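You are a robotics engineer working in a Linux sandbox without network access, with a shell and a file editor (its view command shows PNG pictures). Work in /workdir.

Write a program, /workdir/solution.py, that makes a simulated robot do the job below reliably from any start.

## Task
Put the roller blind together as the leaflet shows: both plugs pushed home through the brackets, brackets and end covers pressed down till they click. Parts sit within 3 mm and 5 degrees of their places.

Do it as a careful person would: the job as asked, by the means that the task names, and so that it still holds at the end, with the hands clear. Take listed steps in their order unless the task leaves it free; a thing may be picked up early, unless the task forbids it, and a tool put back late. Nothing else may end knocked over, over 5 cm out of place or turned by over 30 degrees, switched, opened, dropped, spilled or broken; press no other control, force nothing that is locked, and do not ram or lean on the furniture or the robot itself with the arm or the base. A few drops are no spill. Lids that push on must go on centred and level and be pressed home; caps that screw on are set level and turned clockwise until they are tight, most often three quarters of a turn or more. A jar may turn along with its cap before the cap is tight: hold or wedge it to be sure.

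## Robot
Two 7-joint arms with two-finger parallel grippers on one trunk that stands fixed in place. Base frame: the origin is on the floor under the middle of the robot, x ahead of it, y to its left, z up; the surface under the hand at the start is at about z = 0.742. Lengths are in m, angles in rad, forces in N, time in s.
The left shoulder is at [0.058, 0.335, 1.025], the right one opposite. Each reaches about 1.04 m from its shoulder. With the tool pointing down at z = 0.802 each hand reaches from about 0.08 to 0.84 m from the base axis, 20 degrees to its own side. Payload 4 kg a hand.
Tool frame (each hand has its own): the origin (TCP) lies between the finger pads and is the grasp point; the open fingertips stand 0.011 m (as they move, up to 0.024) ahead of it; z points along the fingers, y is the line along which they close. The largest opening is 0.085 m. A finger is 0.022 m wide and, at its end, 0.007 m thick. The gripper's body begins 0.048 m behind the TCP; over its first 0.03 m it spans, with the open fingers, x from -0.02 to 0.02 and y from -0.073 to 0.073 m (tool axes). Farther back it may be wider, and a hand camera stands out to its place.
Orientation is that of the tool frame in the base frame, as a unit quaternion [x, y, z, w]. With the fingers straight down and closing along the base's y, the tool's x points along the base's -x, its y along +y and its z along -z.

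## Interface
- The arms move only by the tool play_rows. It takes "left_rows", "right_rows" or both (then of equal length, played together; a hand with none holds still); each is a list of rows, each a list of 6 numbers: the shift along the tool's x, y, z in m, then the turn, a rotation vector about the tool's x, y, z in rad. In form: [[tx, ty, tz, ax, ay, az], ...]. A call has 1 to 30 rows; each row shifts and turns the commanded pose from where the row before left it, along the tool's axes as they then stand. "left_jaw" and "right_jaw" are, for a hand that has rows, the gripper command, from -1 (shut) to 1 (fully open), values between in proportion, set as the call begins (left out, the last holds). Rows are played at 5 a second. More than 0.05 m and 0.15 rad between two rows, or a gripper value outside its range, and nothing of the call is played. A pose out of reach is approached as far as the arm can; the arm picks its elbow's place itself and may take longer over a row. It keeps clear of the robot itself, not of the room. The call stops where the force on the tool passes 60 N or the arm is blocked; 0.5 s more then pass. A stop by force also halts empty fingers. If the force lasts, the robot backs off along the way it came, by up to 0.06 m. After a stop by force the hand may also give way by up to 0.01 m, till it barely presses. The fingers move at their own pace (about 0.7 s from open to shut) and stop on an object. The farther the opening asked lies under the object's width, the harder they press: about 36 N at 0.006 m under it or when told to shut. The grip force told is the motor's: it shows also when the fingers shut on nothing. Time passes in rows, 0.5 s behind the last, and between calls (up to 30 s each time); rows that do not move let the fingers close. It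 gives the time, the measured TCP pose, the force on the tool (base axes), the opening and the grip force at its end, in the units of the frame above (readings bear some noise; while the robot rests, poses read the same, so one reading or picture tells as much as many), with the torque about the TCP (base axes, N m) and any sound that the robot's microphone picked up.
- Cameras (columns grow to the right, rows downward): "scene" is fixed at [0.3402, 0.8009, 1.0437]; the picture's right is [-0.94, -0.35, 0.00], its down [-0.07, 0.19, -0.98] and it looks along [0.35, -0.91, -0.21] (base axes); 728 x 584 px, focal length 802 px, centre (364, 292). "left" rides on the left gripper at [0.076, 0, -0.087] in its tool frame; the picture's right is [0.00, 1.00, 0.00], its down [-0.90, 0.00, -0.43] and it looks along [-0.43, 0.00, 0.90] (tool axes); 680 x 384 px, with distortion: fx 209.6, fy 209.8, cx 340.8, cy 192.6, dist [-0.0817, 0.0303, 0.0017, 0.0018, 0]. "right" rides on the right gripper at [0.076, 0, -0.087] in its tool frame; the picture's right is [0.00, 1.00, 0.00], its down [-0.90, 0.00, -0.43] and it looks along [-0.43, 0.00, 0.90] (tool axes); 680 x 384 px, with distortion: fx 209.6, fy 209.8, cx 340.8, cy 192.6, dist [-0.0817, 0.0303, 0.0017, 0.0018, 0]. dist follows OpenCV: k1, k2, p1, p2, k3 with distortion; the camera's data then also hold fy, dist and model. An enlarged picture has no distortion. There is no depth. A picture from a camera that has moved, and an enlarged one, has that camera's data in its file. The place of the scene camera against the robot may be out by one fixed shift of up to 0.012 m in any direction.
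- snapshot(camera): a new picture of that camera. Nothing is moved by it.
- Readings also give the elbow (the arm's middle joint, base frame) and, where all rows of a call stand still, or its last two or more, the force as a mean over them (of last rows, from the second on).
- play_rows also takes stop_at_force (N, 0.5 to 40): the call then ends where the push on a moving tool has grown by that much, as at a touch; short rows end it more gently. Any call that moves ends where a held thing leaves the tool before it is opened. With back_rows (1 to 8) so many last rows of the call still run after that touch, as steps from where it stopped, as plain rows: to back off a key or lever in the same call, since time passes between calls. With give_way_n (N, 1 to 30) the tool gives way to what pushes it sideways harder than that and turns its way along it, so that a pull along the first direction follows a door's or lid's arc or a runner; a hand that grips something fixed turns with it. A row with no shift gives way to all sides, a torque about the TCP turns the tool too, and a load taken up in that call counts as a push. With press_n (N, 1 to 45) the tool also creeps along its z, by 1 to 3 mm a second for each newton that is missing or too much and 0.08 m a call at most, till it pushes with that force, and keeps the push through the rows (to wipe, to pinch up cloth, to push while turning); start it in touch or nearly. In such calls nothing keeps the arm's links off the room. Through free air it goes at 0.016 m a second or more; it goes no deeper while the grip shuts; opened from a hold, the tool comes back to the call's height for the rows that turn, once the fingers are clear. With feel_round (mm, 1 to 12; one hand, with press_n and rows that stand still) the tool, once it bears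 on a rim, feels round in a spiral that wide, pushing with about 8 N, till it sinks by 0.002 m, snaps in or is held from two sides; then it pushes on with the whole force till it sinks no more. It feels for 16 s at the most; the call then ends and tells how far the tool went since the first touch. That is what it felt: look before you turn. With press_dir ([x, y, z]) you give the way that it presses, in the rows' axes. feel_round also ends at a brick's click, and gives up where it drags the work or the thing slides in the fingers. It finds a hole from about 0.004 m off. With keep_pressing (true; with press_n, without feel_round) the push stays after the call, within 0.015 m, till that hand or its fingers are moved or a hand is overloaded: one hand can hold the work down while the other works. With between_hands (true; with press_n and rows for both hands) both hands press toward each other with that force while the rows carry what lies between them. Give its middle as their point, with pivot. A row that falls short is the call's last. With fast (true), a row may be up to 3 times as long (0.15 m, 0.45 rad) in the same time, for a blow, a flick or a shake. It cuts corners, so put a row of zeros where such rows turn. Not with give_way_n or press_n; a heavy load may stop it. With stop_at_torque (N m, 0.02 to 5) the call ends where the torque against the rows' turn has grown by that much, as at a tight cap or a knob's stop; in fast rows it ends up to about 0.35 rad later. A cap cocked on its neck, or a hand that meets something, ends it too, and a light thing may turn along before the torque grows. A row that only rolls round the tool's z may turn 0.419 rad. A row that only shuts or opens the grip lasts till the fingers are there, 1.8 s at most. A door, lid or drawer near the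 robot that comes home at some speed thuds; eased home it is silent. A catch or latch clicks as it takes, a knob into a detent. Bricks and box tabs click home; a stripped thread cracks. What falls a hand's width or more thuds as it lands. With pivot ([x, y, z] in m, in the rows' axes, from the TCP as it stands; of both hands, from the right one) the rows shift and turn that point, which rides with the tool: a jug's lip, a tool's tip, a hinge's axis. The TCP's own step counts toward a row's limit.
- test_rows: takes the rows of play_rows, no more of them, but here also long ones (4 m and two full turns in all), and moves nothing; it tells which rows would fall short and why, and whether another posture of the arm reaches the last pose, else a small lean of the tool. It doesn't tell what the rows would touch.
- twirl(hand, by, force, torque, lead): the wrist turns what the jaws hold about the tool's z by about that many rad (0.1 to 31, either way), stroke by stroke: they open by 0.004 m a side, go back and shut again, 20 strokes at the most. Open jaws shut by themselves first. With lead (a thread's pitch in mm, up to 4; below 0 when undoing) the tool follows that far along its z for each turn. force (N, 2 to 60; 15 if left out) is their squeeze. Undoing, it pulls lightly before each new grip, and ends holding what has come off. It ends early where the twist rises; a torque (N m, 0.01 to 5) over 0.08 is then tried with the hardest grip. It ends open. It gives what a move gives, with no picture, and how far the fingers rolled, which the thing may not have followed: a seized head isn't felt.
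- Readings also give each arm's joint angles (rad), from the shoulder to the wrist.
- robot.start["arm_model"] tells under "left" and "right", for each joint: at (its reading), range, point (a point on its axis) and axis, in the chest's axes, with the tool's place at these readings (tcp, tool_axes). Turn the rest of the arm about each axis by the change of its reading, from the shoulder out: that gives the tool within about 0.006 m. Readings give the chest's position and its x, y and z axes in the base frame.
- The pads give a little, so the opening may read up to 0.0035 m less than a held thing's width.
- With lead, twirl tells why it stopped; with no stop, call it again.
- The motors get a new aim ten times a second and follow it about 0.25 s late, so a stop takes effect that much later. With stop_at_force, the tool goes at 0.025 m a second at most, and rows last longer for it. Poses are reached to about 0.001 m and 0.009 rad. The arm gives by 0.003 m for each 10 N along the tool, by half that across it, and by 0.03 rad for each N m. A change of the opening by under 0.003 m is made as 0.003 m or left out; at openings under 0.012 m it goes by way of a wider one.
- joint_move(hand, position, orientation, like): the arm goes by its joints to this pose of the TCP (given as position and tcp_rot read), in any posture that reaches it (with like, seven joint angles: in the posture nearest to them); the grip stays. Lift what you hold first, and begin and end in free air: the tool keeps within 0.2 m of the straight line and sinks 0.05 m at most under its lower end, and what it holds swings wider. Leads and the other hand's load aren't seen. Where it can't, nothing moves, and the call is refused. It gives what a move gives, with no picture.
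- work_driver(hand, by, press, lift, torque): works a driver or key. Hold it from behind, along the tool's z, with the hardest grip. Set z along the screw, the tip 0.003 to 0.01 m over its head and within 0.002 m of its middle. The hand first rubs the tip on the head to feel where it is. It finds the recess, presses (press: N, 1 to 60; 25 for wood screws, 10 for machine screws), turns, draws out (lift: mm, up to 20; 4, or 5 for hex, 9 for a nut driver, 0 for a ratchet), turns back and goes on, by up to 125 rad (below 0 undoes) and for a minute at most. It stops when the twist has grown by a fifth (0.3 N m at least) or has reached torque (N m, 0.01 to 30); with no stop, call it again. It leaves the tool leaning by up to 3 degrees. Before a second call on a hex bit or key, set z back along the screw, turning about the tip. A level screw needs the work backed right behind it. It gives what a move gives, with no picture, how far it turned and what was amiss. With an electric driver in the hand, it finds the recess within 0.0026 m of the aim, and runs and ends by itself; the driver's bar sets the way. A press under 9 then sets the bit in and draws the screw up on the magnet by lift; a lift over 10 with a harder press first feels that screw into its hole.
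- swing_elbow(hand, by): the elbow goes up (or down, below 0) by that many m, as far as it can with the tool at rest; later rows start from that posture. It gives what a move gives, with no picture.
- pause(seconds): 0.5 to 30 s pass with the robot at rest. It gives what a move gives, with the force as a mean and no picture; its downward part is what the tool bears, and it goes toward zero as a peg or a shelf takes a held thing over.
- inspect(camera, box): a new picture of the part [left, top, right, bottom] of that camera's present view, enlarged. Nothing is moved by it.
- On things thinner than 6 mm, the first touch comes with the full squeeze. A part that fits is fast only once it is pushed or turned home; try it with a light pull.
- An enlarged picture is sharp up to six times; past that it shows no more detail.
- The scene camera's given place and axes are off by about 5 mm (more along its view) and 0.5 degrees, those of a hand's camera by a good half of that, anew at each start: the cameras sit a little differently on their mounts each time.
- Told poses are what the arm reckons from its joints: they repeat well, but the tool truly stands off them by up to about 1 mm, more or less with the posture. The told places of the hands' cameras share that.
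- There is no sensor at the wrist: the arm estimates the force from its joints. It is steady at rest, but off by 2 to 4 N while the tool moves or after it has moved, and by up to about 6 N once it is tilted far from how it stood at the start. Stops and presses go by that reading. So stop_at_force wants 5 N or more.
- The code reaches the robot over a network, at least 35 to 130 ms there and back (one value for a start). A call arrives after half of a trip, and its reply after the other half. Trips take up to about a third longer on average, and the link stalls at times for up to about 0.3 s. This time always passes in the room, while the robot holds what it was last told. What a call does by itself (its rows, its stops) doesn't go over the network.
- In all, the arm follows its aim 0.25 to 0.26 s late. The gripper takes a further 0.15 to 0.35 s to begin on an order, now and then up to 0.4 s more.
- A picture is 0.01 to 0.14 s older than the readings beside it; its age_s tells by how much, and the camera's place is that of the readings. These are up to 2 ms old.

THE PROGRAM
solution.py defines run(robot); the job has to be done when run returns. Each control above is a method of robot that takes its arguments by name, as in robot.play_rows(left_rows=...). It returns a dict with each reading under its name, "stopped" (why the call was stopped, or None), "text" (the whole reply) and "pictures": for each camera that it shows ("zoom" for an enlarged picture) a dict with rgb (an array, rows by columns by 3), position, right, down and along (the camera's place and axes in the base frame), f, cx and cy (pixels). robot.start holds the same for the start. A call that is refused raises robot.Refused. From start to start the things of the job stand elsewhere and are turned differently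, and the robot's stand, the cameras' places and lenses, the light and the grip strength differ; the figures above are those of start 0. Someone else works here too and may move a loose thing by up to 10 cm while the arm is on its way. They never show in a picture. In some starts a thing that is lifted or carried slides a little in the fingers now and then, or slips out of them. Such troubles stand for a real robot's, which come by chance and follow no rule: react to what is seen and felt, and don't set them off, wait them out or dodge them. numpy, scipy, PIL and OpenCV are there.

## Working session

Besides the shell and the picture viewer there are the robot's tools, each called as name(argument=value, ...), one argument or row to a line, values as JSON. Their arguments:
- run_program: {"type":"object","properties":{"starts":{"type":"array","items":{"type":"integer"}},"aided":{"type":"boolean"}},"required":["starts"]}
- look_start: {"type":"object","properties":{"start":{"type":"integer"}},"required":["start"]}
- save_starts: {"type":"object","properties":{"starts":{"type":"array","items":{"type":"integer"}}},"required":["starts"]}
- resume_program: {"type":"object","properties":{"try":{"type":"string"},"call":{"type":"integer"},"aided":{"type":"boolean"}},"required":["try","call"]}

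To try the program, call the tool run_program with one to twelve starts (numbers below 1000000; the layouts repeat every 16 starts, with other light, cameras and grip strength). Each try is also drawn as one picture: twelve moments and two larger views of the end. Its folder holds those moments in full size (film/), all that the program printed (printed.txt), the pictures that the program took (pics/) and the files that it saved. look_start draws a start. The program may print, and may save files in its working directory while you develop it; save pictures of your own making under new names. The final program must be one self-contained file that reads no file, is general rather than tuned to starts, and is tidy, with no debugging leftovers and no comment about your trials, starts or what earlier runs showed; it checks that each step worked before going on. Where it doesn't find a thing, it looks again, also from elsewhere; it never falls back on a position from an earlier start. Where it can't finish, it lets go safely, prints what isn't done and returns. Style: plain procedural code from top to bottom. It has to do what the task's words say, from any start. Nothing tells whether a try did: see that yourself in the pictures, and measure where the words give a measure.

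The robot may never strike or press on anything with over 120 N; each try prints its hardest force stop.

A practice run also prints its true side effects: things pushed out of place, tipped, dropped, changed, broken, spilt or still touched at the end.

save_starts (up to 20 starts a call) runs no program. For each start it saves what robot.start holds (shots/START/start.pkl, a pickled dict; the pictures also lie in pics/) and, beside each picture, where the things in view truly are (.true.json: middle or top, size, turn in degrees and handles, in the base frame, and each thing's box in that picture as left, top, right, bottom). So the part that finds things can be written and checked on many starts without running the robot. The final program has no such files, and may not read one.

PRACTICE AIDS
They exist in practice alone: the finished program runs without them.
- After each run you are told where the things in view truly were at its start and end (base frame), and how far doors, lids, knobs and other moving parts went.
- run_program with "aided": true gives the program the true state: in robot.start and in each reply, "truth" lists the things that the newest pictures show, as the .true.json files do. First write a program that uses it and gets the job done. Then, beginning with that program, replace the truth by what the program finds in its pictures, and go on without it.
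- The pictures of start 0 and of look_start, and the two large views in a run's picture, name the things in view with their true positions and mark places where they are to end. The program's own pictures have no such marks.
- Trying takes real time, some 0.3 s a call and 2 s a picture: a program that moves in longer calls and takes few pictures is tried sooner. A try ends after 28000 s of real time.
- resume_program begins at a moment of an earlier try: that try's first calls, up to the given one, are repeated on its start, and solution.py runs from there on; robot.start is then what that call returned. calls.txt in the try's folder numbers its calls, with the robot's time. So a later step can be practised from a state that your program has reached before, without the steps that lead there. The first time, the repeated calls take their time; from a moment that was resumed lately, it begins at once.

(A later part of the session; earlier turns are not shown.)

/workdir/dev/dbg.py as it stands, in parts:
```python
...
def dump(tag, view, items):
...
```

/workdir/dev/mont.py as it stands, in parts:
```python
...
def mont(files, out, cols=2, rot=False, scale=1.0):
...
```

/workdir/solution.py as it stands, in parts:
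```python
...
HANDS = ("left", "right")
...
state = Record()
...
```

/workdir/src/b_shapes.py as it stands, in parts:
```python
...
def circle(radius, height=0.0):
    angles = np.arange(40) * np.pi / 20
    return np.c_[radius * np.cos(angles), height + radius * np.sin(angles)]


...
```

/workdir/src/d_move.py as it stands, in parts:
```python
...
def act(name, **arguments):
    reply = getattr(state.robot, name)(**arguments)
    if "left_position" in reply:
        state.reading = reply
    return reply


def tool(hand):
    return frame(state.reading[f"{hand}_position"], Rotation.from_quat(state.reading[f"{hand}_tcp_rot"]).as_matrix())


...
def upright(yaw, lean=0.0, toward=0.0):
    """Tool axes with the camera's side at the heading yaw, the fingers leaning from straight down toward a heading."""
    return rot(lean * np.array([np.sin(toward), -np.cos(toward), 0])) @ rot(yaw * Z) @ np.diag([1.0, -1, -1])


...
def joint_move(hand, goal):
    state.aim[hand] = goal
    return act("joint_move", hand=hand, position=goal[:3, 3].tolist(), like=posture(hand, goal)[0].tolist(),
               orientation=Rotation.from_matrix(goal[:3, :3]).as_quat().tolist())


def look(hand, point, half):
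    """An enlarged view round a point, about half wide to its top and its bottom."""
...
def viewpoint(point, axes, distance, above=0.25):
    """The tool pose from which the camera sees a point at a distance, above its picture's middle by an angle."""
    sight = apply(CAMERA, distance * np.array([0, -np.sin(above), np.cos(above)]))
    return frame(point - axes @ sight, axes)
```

View /workdir/start0/pics/000_scene.png

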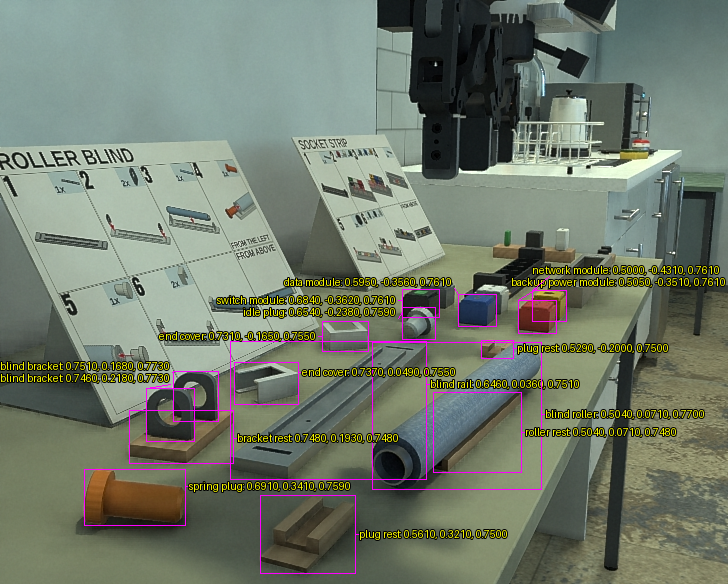

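```bash
cd /workdir; ls runs/007_start0 runs/007_start0/film; cat runs/007_start0/printed.txt | cut -c1-330; python3 -c "
import json
d=json.load(open([f for f in __import__('glob').glob('shots/0/pics/*scene*.true.json')][0]))
for t in (d if isinstance(d,list) else d.get('things',d)): print(t)
"
```

```text
runs/007_start0:
calls.txt
dbg_001_cal.jpg
dbg_002_cal.jpg
dbg_003_cal.jpg
dbg_004_cal.jpg
dbg_005_cal.jpg
dbg_006_cal.jpg
dbg_007_cal.jpg
dbg_008_cal.jpg
dbg_009_cal.jpg
dbg_010_cal.jpg
dbg_011_bracket.jpg
dbg_012_rail.jpg
dbg_013_held.jpg
dbg_014_rail.jpg
dbg_015_held.jpg
dbg_016_seated.jpg
dbg_017_bracket.jpg
dbg_018_rail.jpg
dbg_019_held.jpg
dbg_020_rail.jpg
dbg_021_held.jpg
dbg_022_seated.jpg
film
film.png
pics
printed.txt
solution.py

runs/007_start0/film:
00_0s.png
01_18s.png
02_30s.png
03_51s.png
04_62s.png
05_83s.png
06_100s.png
07_114s.png
08_128s.png
09_158s.png
10_191s.png
11_210s.png
right [645.93  35.97 753.86] [-90.43   0.02  -0.01] 0.9187760513212919 [ 1.47  2.25 -3.96] [ 0.23 -0.17  0.03]
left [647.2   35.08 753.31] [-89.93   0.11   0.01] 0.9116424890079335 [ 1.03  1.64 -1.65] [-0.2   0.03  0.11]
posture 0.2203565261438255 [-0.93 -0.1  -0.34]
bracket [746.08 217.17 755.68] [-83.83  -0.22   0.06] 0.9329054580155459 [0.39 0.07 0.45 2.28 8.44 2.82]
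down t 103.3 at [-0.1   0.49 -0.1 ] [-0.14 -0.01 -0.18] F [-0.4 -1.   0.3] gap 0.0299 []
grip t 104.5 at [-0.1   0.49  0.1 ] [-0.14 -0.01 -0.18] F [-0.3 -0.9  0.5] gap 0.0061 []
lift t 106.4 at [744.4 217.3 887.3] [-173.88   20.06 -179.62] F [ 0.3 -0.5 -1.5] gap 0.0061 []
in hand [0.6  0.71 0.96] [ 0.47 -0.38 -0.1 ] 0.7676518321455169 [ 0.76  0.15  1.52  3.69 40.54  4.8 ]
rail [1.06 0.26 0.07] [-0.01 -0.02  0.18] 0.8626678830646616
over t 110.6 at [-0.08  0.1  12.47] [ 0.02 -0.17 -0.05] F [0.2 0.2 1.2] gap 0.0061 []
in hand [ 0.27 -0.44 -0.05] [ 0.06  0.51 -0.1 ] 0.8572493014733029 [ 0.68  0.14  0.73  3.48 41.09  4.86]
rail [-0.02 -0.34  0.06] [ 0.   -0.    0.01] 0.8599819817428835
over t 111.7 at [-0.06  0.17 12.37] [-0.08  0.34  0.01] F [0.3 0.1 1.2] gap 0.0061 []
touch t 114.1 at [ 0.34 -0.23  8.37] [ 0.15 -0.13  0.05] F [0.9 0.  0.7] gap 0.0061 ["stopped in row 9 (left hand): the force on the tool changed by as much as was asked; the commanded pose now lies on the row's line, as far along as the tool got"]
feel t 119.3 at [-2.46  2.37  0.47] [-0.4  -0.35 -0.16] F [ 0.4 -0.9  1.2] gap 0.0061 ['the left tool went since the first touch: [-0.0028, 0.0025, -0.008]', 'heard: snap', 'stopped in row 5 (left hand): it sank and bears again, or is held from two sides; the commanded pose is now the measured one']
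press 25 t 121.4 at [-0.56  1.97  0.07] [-0.49 -1.28 -0.3 ] F [-8.8  1.3 24.4] gap 0.0061 []
press 35 t 123.6 at [ 1.24  1.87 -0.73] [-0.6  -1.99 -0.32] F [-12.4   2.6  34.9] gap 0.0061 []
press 45 t 125.8 at [  3.84   1.67 -14.63] [-0.37 -1.99 -0.28] F [-12.1   4.7  45.3] gap 0.0061 []
press 2 t 127.9 at [ -0.96   1.97 -14.23] [-0.57 -0.83  0.15] F [ 3.2 -0.4  3.3] gap 0.0061 []
open t 129.3 at [ -2.86   3.27 -15.13] [-0.13 -0.01 -0.35] F [-0.1  1.6  3.1] gap 0.0299 []
up t 130.6 at [-2.16  2.87 74.97] [-0.24 -0.24 -0.37] F [ 0.4 -0.4 -2. ] gap 0.0299 []
seated [-174.58   -0.88    3.25] [ 0.48 -0.4  -0.1 ] 0.8043197550310565
posture 0.2393349304432057 [-0.86 -0.09 -0.5 ]
bracket [750.92 166.99 755.83] [-83.88  -0.29  -0.01] 0.9320314943963219 [0.43 0.07 0.43 2.32 8.58 2.7 ]
down t 160.8 at [0.09 0.17 0.18] [0.18 0.08 0.03] F [0.  0.6 0.3] gap 0.0299 []
grip t 162.2 at [0.09 0.17 0.18] [0.18 0.08 0.03] F [0.2 0.7 0.4] gap 0.0061 []
lift t 163.8 at [749.1 167.5 872.5] [-173.8    29.93 -179.88] F [-0.1  0.6 -0.5] gap 0.0 ['stopped in row 6 (left hand): the held thing left the tool; the commanded pose is now the measured one']
in hand [-0.46  0.76 -0.22] [0.03 0.38 0.09] 0.24333212394201242 [ 0.79  0.17  1.84  4.56 44.35  5.04]
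rail [-3.98  1.68  0.76] [-0.04 -0.01  0.33] 0.9281906130404002
over t 168.4 at [ 0.13  0.39 12.71] [ 0.23  0.06 -0.03] F [ 0.6 -1.5  0.1] gap 0.0 []
in hand [ 2.2  -0.31  0.58] [ 0.   -0.19 -0.05] 0.38139514419224774 [ 0.58  0.15  1.77  4.56 43.71  4.98]
rail [ 1.45 -0.36 -0.95] [ 0.02  0.01 -0.02] 0.8277159964943267
over t 169.5 at [-0.07  0.17 12.05] [ 0.3  -0.03  0.06] F [0.4 1.  0.3] gap 0.0 []
touch t 173.2 at [-0.67 -0.33 -2.65] [ 0.19 -0.14  0.03] F [-0.4 -0.7  0.5] gap 0.0 []
feel t 191.0 at [  1.73  -0.23 -13.75] [-0.14 -0.36  1.25] F [-1.2  4.   7.1] gap 0.0 ['the left tool went since the first touch: [0.0025, -0.0001, -0.0001]']
press 25 t 193.1 at [  3.23  -5.13 -14.05] [-0.73 -1.31 -0.1 ] F [-5.2  4.5 25.3] gap 0.0 []
press 35 t 195.3 at [  3.23  -5.23 -14.25] [-0.87 -1.45 -0.02] F [-9.8  8.3 34.8] gap 0.0 []
press 45 t 197.9 at [  8.93 -11.13 -14.45] [-2.14 -2.65 -0.12] F [-0.7  0.4  2.2] gap 0.0 ['stops so far: 1', 'stopped in row 8 (left hand): the arm was blocked; the commanded pose is now the measured one']
press 2 t 200.1 at [  9.13 -11.53 -14.15] [-1.92 -2.76 -0.07] F [-0.6  0.5  2.9] gap 0.0 ['stops so far: 1']
open t 201.3 at [  8.83 -12.23 -13.85] [-2.   -2.76 -0.21] F [-0.1  0.6  1.8] gap 0.0299 ['stops so far: 1']
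up t 202.6 at [  9.03 -11.33  74.15] [-2.03 -2.76 -0.1 ] F [0.6 0.7 0. ] gap 0.0299 ['stops so far: 1']
seated [172.15  -1.33   1.58] [-0.31  1.31 -0.01] 0.3644780891230404
MOUNT {'left': [[0.999994, 0.003429, 0.000492, 0.001026], [-0.003428, 0.999992, -0.001861, 0.001645], [-0.000498, 0.001859, 0.999998, -0.001653], [0.0, 0.0, 0.0, 1.0]], 'right': [[1.0, 0.0, 0.0, 0.0], [0.0, 1.0, -0.0, 0.0], [0.0, -0.0, 1.0, 0.0], [0.0, 0.0, 0.0, 1.0]]}
{'name': 'blind rail', 'centre': [0.646, 0.036, 0.751], 'size': [0.4, 0.056, 0.018], 'yaw': -90.0, 'tilt': 0, 'foot_top_z': [0.742, 0.76], 'box': [230, 341, 426, 479]}
{'name': 'blind roller', 'centre': [0.504, 0.071, 0.77], 'size': [0.342, 0.044, 0.044], 'yaw': -98.0, 'tilt': 0, 'foot_top_z': [0.748, 0.792], 'box': [372, 342, 541, 489]}
{'name': 'spring plug', 'centre': [0.691, 0.341, 0.759], 'size': [0.067, 0.039, 0.039], 'yaw': -157.0, 'tilt': 13, 'foot_top_z': [0.732, 0.786], 'box': [84, 469, 185, 525]}
{'name': 'idle plug', 'centre': [0.654, -0.238, 0.759], 'size': [0.04, 0.039, 0.039], 'yaw': -104.0, 'tilt': 18, 'foot_top_z': [0.732, 0.786], 'box': [402, 307, 435, 339]}
{'name': 'blind bracket', 'centre': [0.746, 0.218, 0.773], 'size': [0.006, 0.044, 0.054], 'yaw': -84.0, 'tilt': 0, 'foot_top_z': [0.746, 0.8], 'box': [146, 388, 194, 441]}
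{'name': 'blind bracket', 'centre': [0.751, 0.168, 0.773], 'size': [0.006, 0.044, 0.054], 'yaw': -84.0, 'tilt': 0, 'foot_top_z': [0.746, 0.8], 'box': [173, 371, 218, 421]}
{'name': 'end cover', 'centre': [0.737, 0.049, 0.755], 'size': [0.025, 0.051, 0.051], 'yaw': 159.0, 'tilt': 90, 'foot_top_z': [0.742, 0.767], 'box': [234, 362, 298, 404]}
{'name': 'end cover', 'centre': [0.731, -0.165, 0.755], 'size': [0.025, 0.051, 0.051], 'yaw': 45.0, 'tilt': 90, 'foot_top_z': [0.742, 0.767], 'box': [322, 321, 368, 351]}
{'name': 'plug rest', 'centre': [0.529, -0.2, 0.75], 'size': [0.049, 0.036, 0.016], 'yaw': -93.0, 'tilt': 0, 'foot_top_z': [0.742, 0.758], 'box': [481, 340, 513, 358]}
{'name': 'plug rest', 'centre': [0.561, 0.321, 0.75], 'size': [0.076, 0.036, 0.016], 'yaw': 87.0, 'tilt': 0, 'foot_top_z': [0.742, 0.758], 'box': [260, 495, 355, 573]}
{'name': 'roller rest', 'centre': [0.504, 0.071, 0.748], 'size': [0.2, 0.04, 0.011], 'yaw': -98.0, 'tilt': 0, 'foot_top_z': [0.742, 0.753], 'box': [433, 392, 521, 472]}
{'name': 'backup power module', 'centre': [0.505, -0.351, 0.761], 'size': [0.044, 0.044, 0.037], 'yaw': -93.0, 'tilt': 0, 'foot_top_z': [0.742, 0.779], 'box': [518, 300, 556, 333]}
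{'name': 'data module', 'centre': [0.595, -0.356, 0.761], 'size': [0.044, 0.044, 0.037], 'yaw': -93.0, 'tilt': 0, 'foot_top_z': [0.742, 0.779], 'box': [458, 294, 496, 326]}
{'name': 'switch module', 'centre': [0.684, -0.362, 0.761], 'size': [0.044, 0.044, 0.037], 'yaw': -93.0, 'tilt': 0, 'foot_top_z': [0.742, 0.779], 'box': [402, 289, 439, 317]}
{'name': 'bracket rest', 'centre': [0.748, 0.193, 0.748], 'size': [0.1, 0.056, 0.012], 'yaw': -84.0, 'tilt': 0, 'foot_top_z': [0.742, 0.754], 'box': [129, 410, 233, 463]}
{'name': 'network module', 'centre': [0.5, -0.431, 0.761], 'size': [0.044, 0.044, 0.037], 'yaw': -93.0, 'tilt': 0, 'foot_top_z': [0.742, 0.779], 'box': [532, 290, 566, 321]}
```

```bash
cd /workdir; ls runs/002_start0/pics runs/003_start0/pics runs/004_start0/pics | head -120; ls pics shots/0 shots/0/pics
```

```text
runs/002_start0/pics:
000_left.json
000_left.png
000_right.json
000_right.png
000_scene.json
000_scene.png
001_zoom.json
001_zoom.png
004_left.json
004_left.png
005_zoom.json
005_zoom.png
006_zoom.json
006_zoom.png
007_zoom.json
007_zoom.png
008_zoom.json
008_zoom.png

runs/003_start0/pics:
000_left.json
000_left.png
000_right.json
000_right.png
000_scene.json
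000_scene.png
003_left.json
003_left.png
004_zoom.json
004_zoom.png
005_zoom.json
005_zoom.png
006_zoom.json
006_zoom.png
007_zoom.json
007_zoom.png
008_zoom.json
008_zoom.png
009_zoom.json
009_zoom.png
010_zoom.json
010_zoom.png
011_zoom.json
011_zoom.png

runs/004_start0/pics:
000_left.json
000_left.png
000_right.json
000_right.png
000_scene.json
000_scene.png
003_zoom.json
003_zoom.png
006_zoom.json
006_zoom.png
008_zoom.json
008_zoom.png
011_zoom.json
011_zoom.png
013_zoom.json
013_zoom.png
015_zoom.json
015_zoom.png
018_zoom.json
018_zoom.png
020_zoom.json
020_zoom.png
024_zoom.json
024_zoom.png
027_zoom.json
027_zoom.png
029_zoom.json
029_zoom.png
032_zoom.json
032_zoom.png
034_zoom.json
034_zoom.png
037_zoom.json
037_zoom.png
039_zoom.json
039_zoom.png
041_zoom.json
041_zoom.png
pics:

shots/0:
pics
start.pkl

shots/0/pics:
000_left.json
000_left.png
000_left.true.json
000_right.json
000_right.png
000_right.true.json
000_scene.json
000_scene.png
000_scene.true.json
```

```bash
cd /workdir; cat > dev/lay.py <<'EOF'
import json, glob, numpy as np, cv2
def things(s):
    out={}
    for f in sorted(glob.glob('/workdir/shots/%d/pics/*.true.json'%s)):
        d=json.load(open(f))
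        for t in (d if isinstance(d,list) else d.get('things',d)):
            out[(t['name'],tuple(t['centre']))]=t
    return list(out.values())
if __name__=='__main__':
    import sys; sys.path.insert(0,'/workdir/dev')
    from mont import mont
    ims=[]
    for s in range(16):
        im=np.full((380,480,3),255,np.uint8)
        P=lambda p:(int(260-p[1]*400),int(440-p[0]*400))
        for t in things(s):
            c=np.array(t['centre'][:2]); a=np.radians(t['yaw']); R=np.array([[np.cos(a),-np.sin(a)],[np.sin(a),np.cos(a)]])
            sz=t['size'][:2]
            if t['name']=='end cover' and t['tilt']>45: sz=[.051,.051]
            pts=[P(c+R@(np.array(k)*sz/2)) for k in [(1,1),(1,-1),(-1,-1),(-1,1)]]
            col={'spring plug':(0,140,255),'idle plug':(255,0,255),'end cover':(0,160,0),'blind roller':(255,0,0),'blind rail':(0,0,0),'blind bracket':(0,0,255)}.get(t['name'],(150,150,150))
            cv2.polylines(im,[np.array(pts)],True,col,1,cv2.LINE_AA)
            if 'plug' in t['name'] and 'rest' not in t['name']: cv2.line(im,P(c),P(c+R@[.05,0]),col,1)
            if t['name']=='end cover': cv2.putText(im,str(t['tilt']),P(c),0,.35,col)
        for y in (.335,-.335): cv2.circle(im,P((.058,y)),int(.72*400),(200,200,0),1)
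        cv2.putText(im,str(s),(5,20),0,.7,(0,0,0)); cv2.rectangle(im,(0,0),(479,379),(0,0,0))
        ims.append(im)
    mont(ims,'/workdir/dev/m.png',4)
EOF
python3 dev/lay.py
```

```text
(no output)
```

View /workdir/dev/m.png

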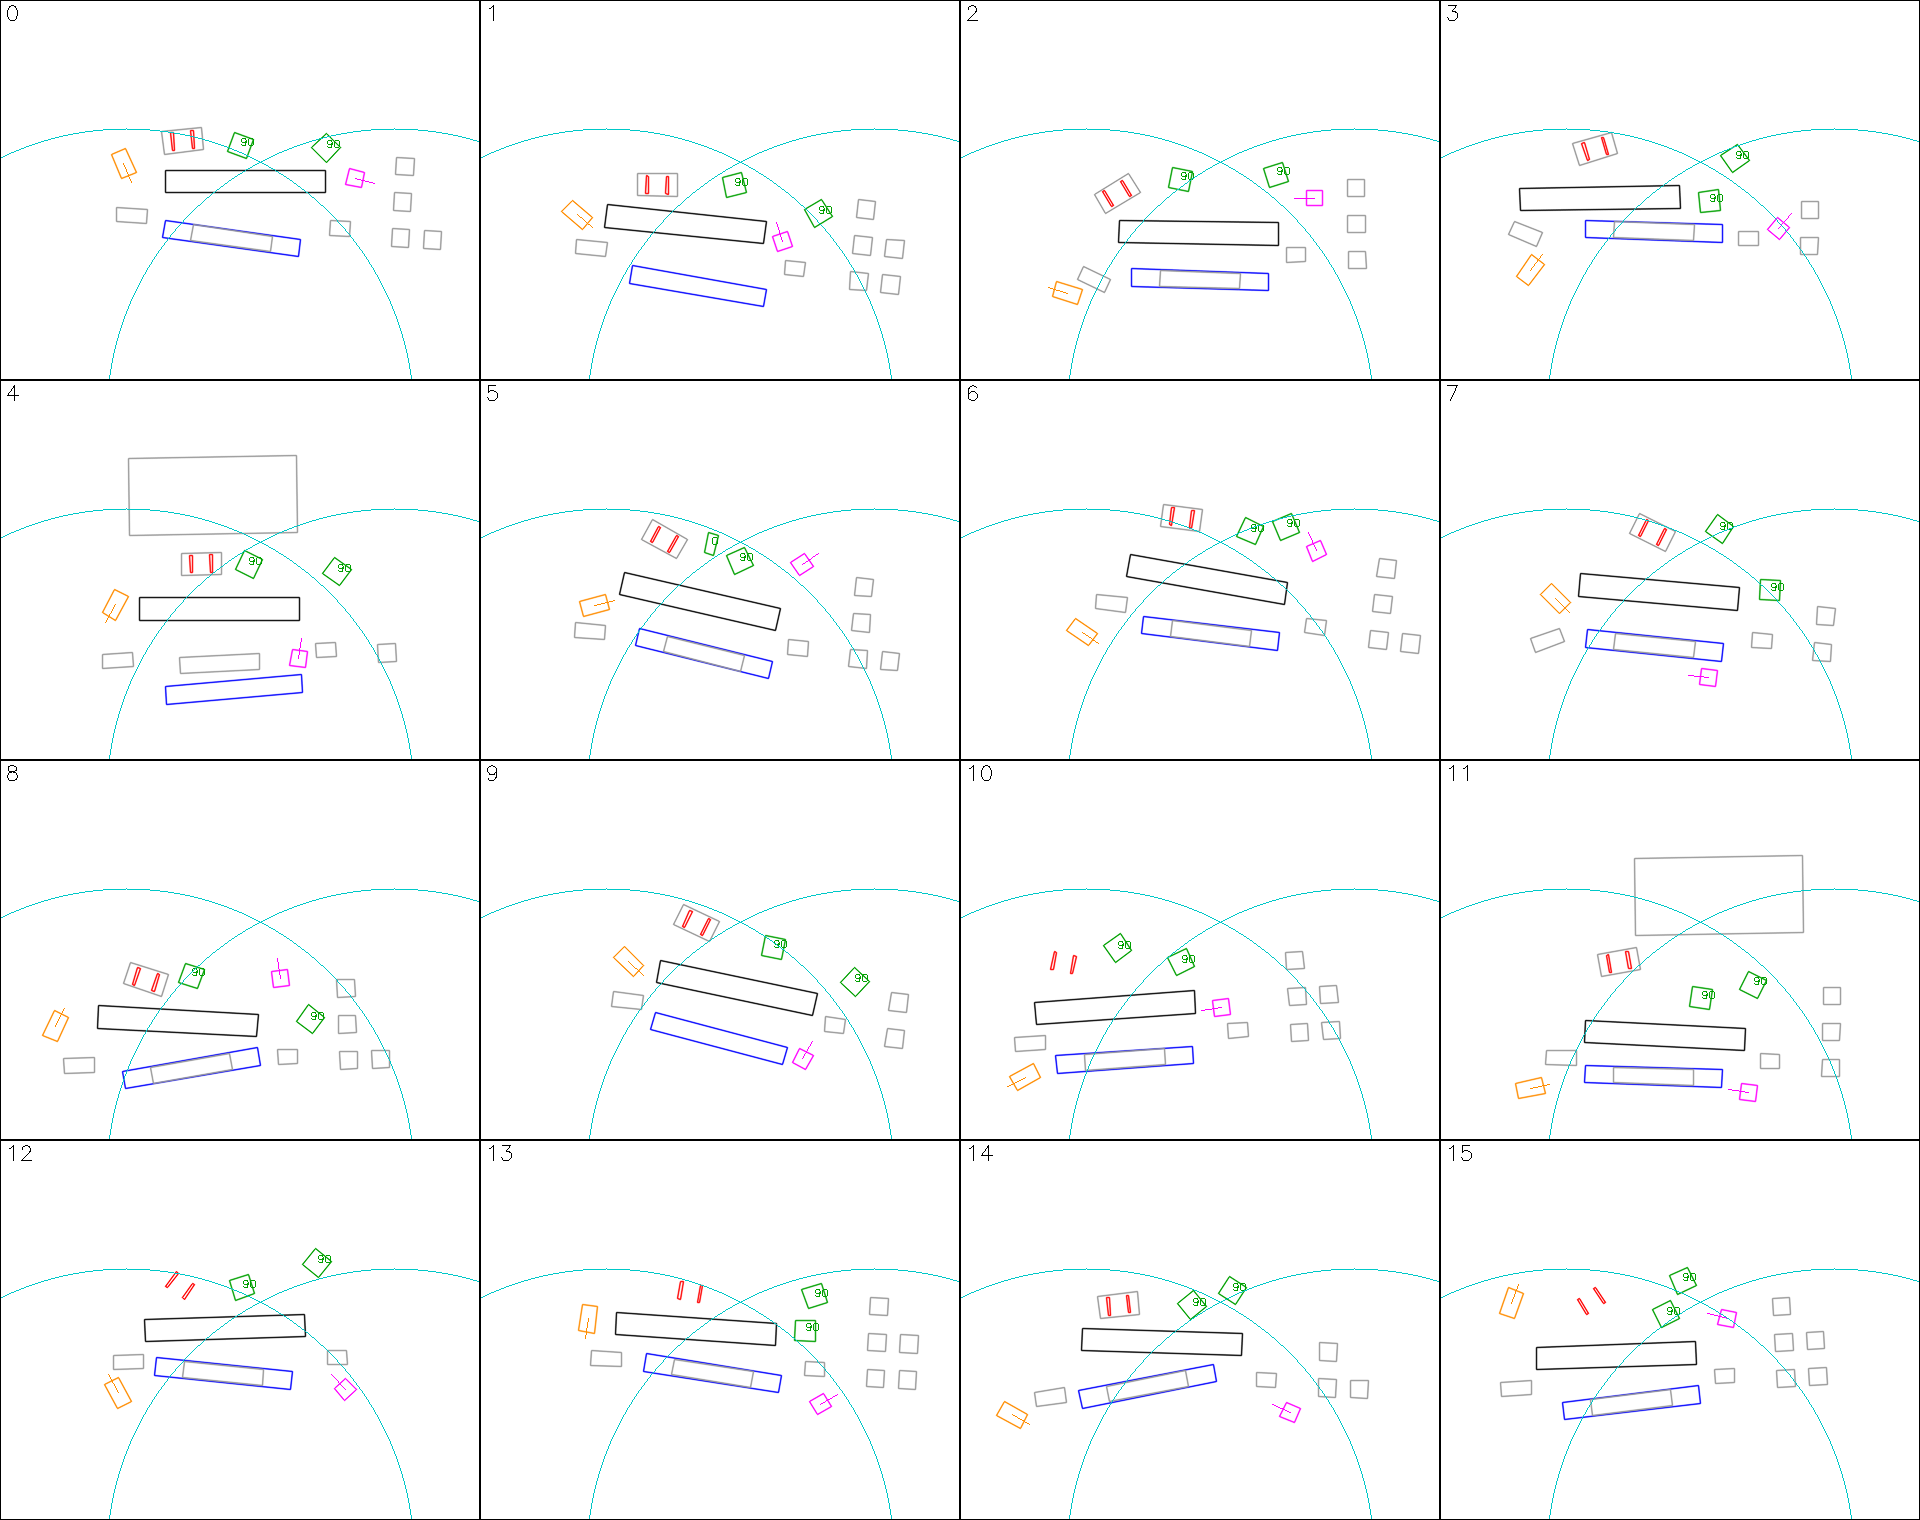

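```bash
cd /workdir; cat > dev/e3.py <<'EOF'
def run(robot):
    state.robot = robot; state.reading = robot.start; state.mount = {h: np.eye(4) for h in HANDS}; state.lens = robot.start['pictures']
    state.aim = {h: tool(h) for h in HANDS}
    log = []
    orig = robot.inspect
    for x in (0.34, 0.52, 0.70):
        for hand, y in (('left', 0.35), ('right', -0.09))[::-1]:
            p = np.array([x, y, 0.742])
            joint_move(hand, viewpoint(p, upright(0, 0.2), 0.36))
        for hand, y in (('left', 0.35), ('right', -0.09)):
            p = np.array([x, y, 0.742])
            v = look(hand, p, 0.16)
            v.image = v.image.astype(np.float16)
            log.append((v.__dict__, state.last.get('truth')))
    pickle.dump(dict(log=log, truth=robot.start['truth']), open('survey.pkl', 'wb'))
    print('t', state.reading['time'])
EOF
sed -i 's/    if "left_position" in reply:/    state.last = reply\n    if "left_position" in reply:/' src/d_move.py
cat src/[a-y]_*.py dev/dbg.py dev/e3.py > solution.py
```

```text
(no output)
```

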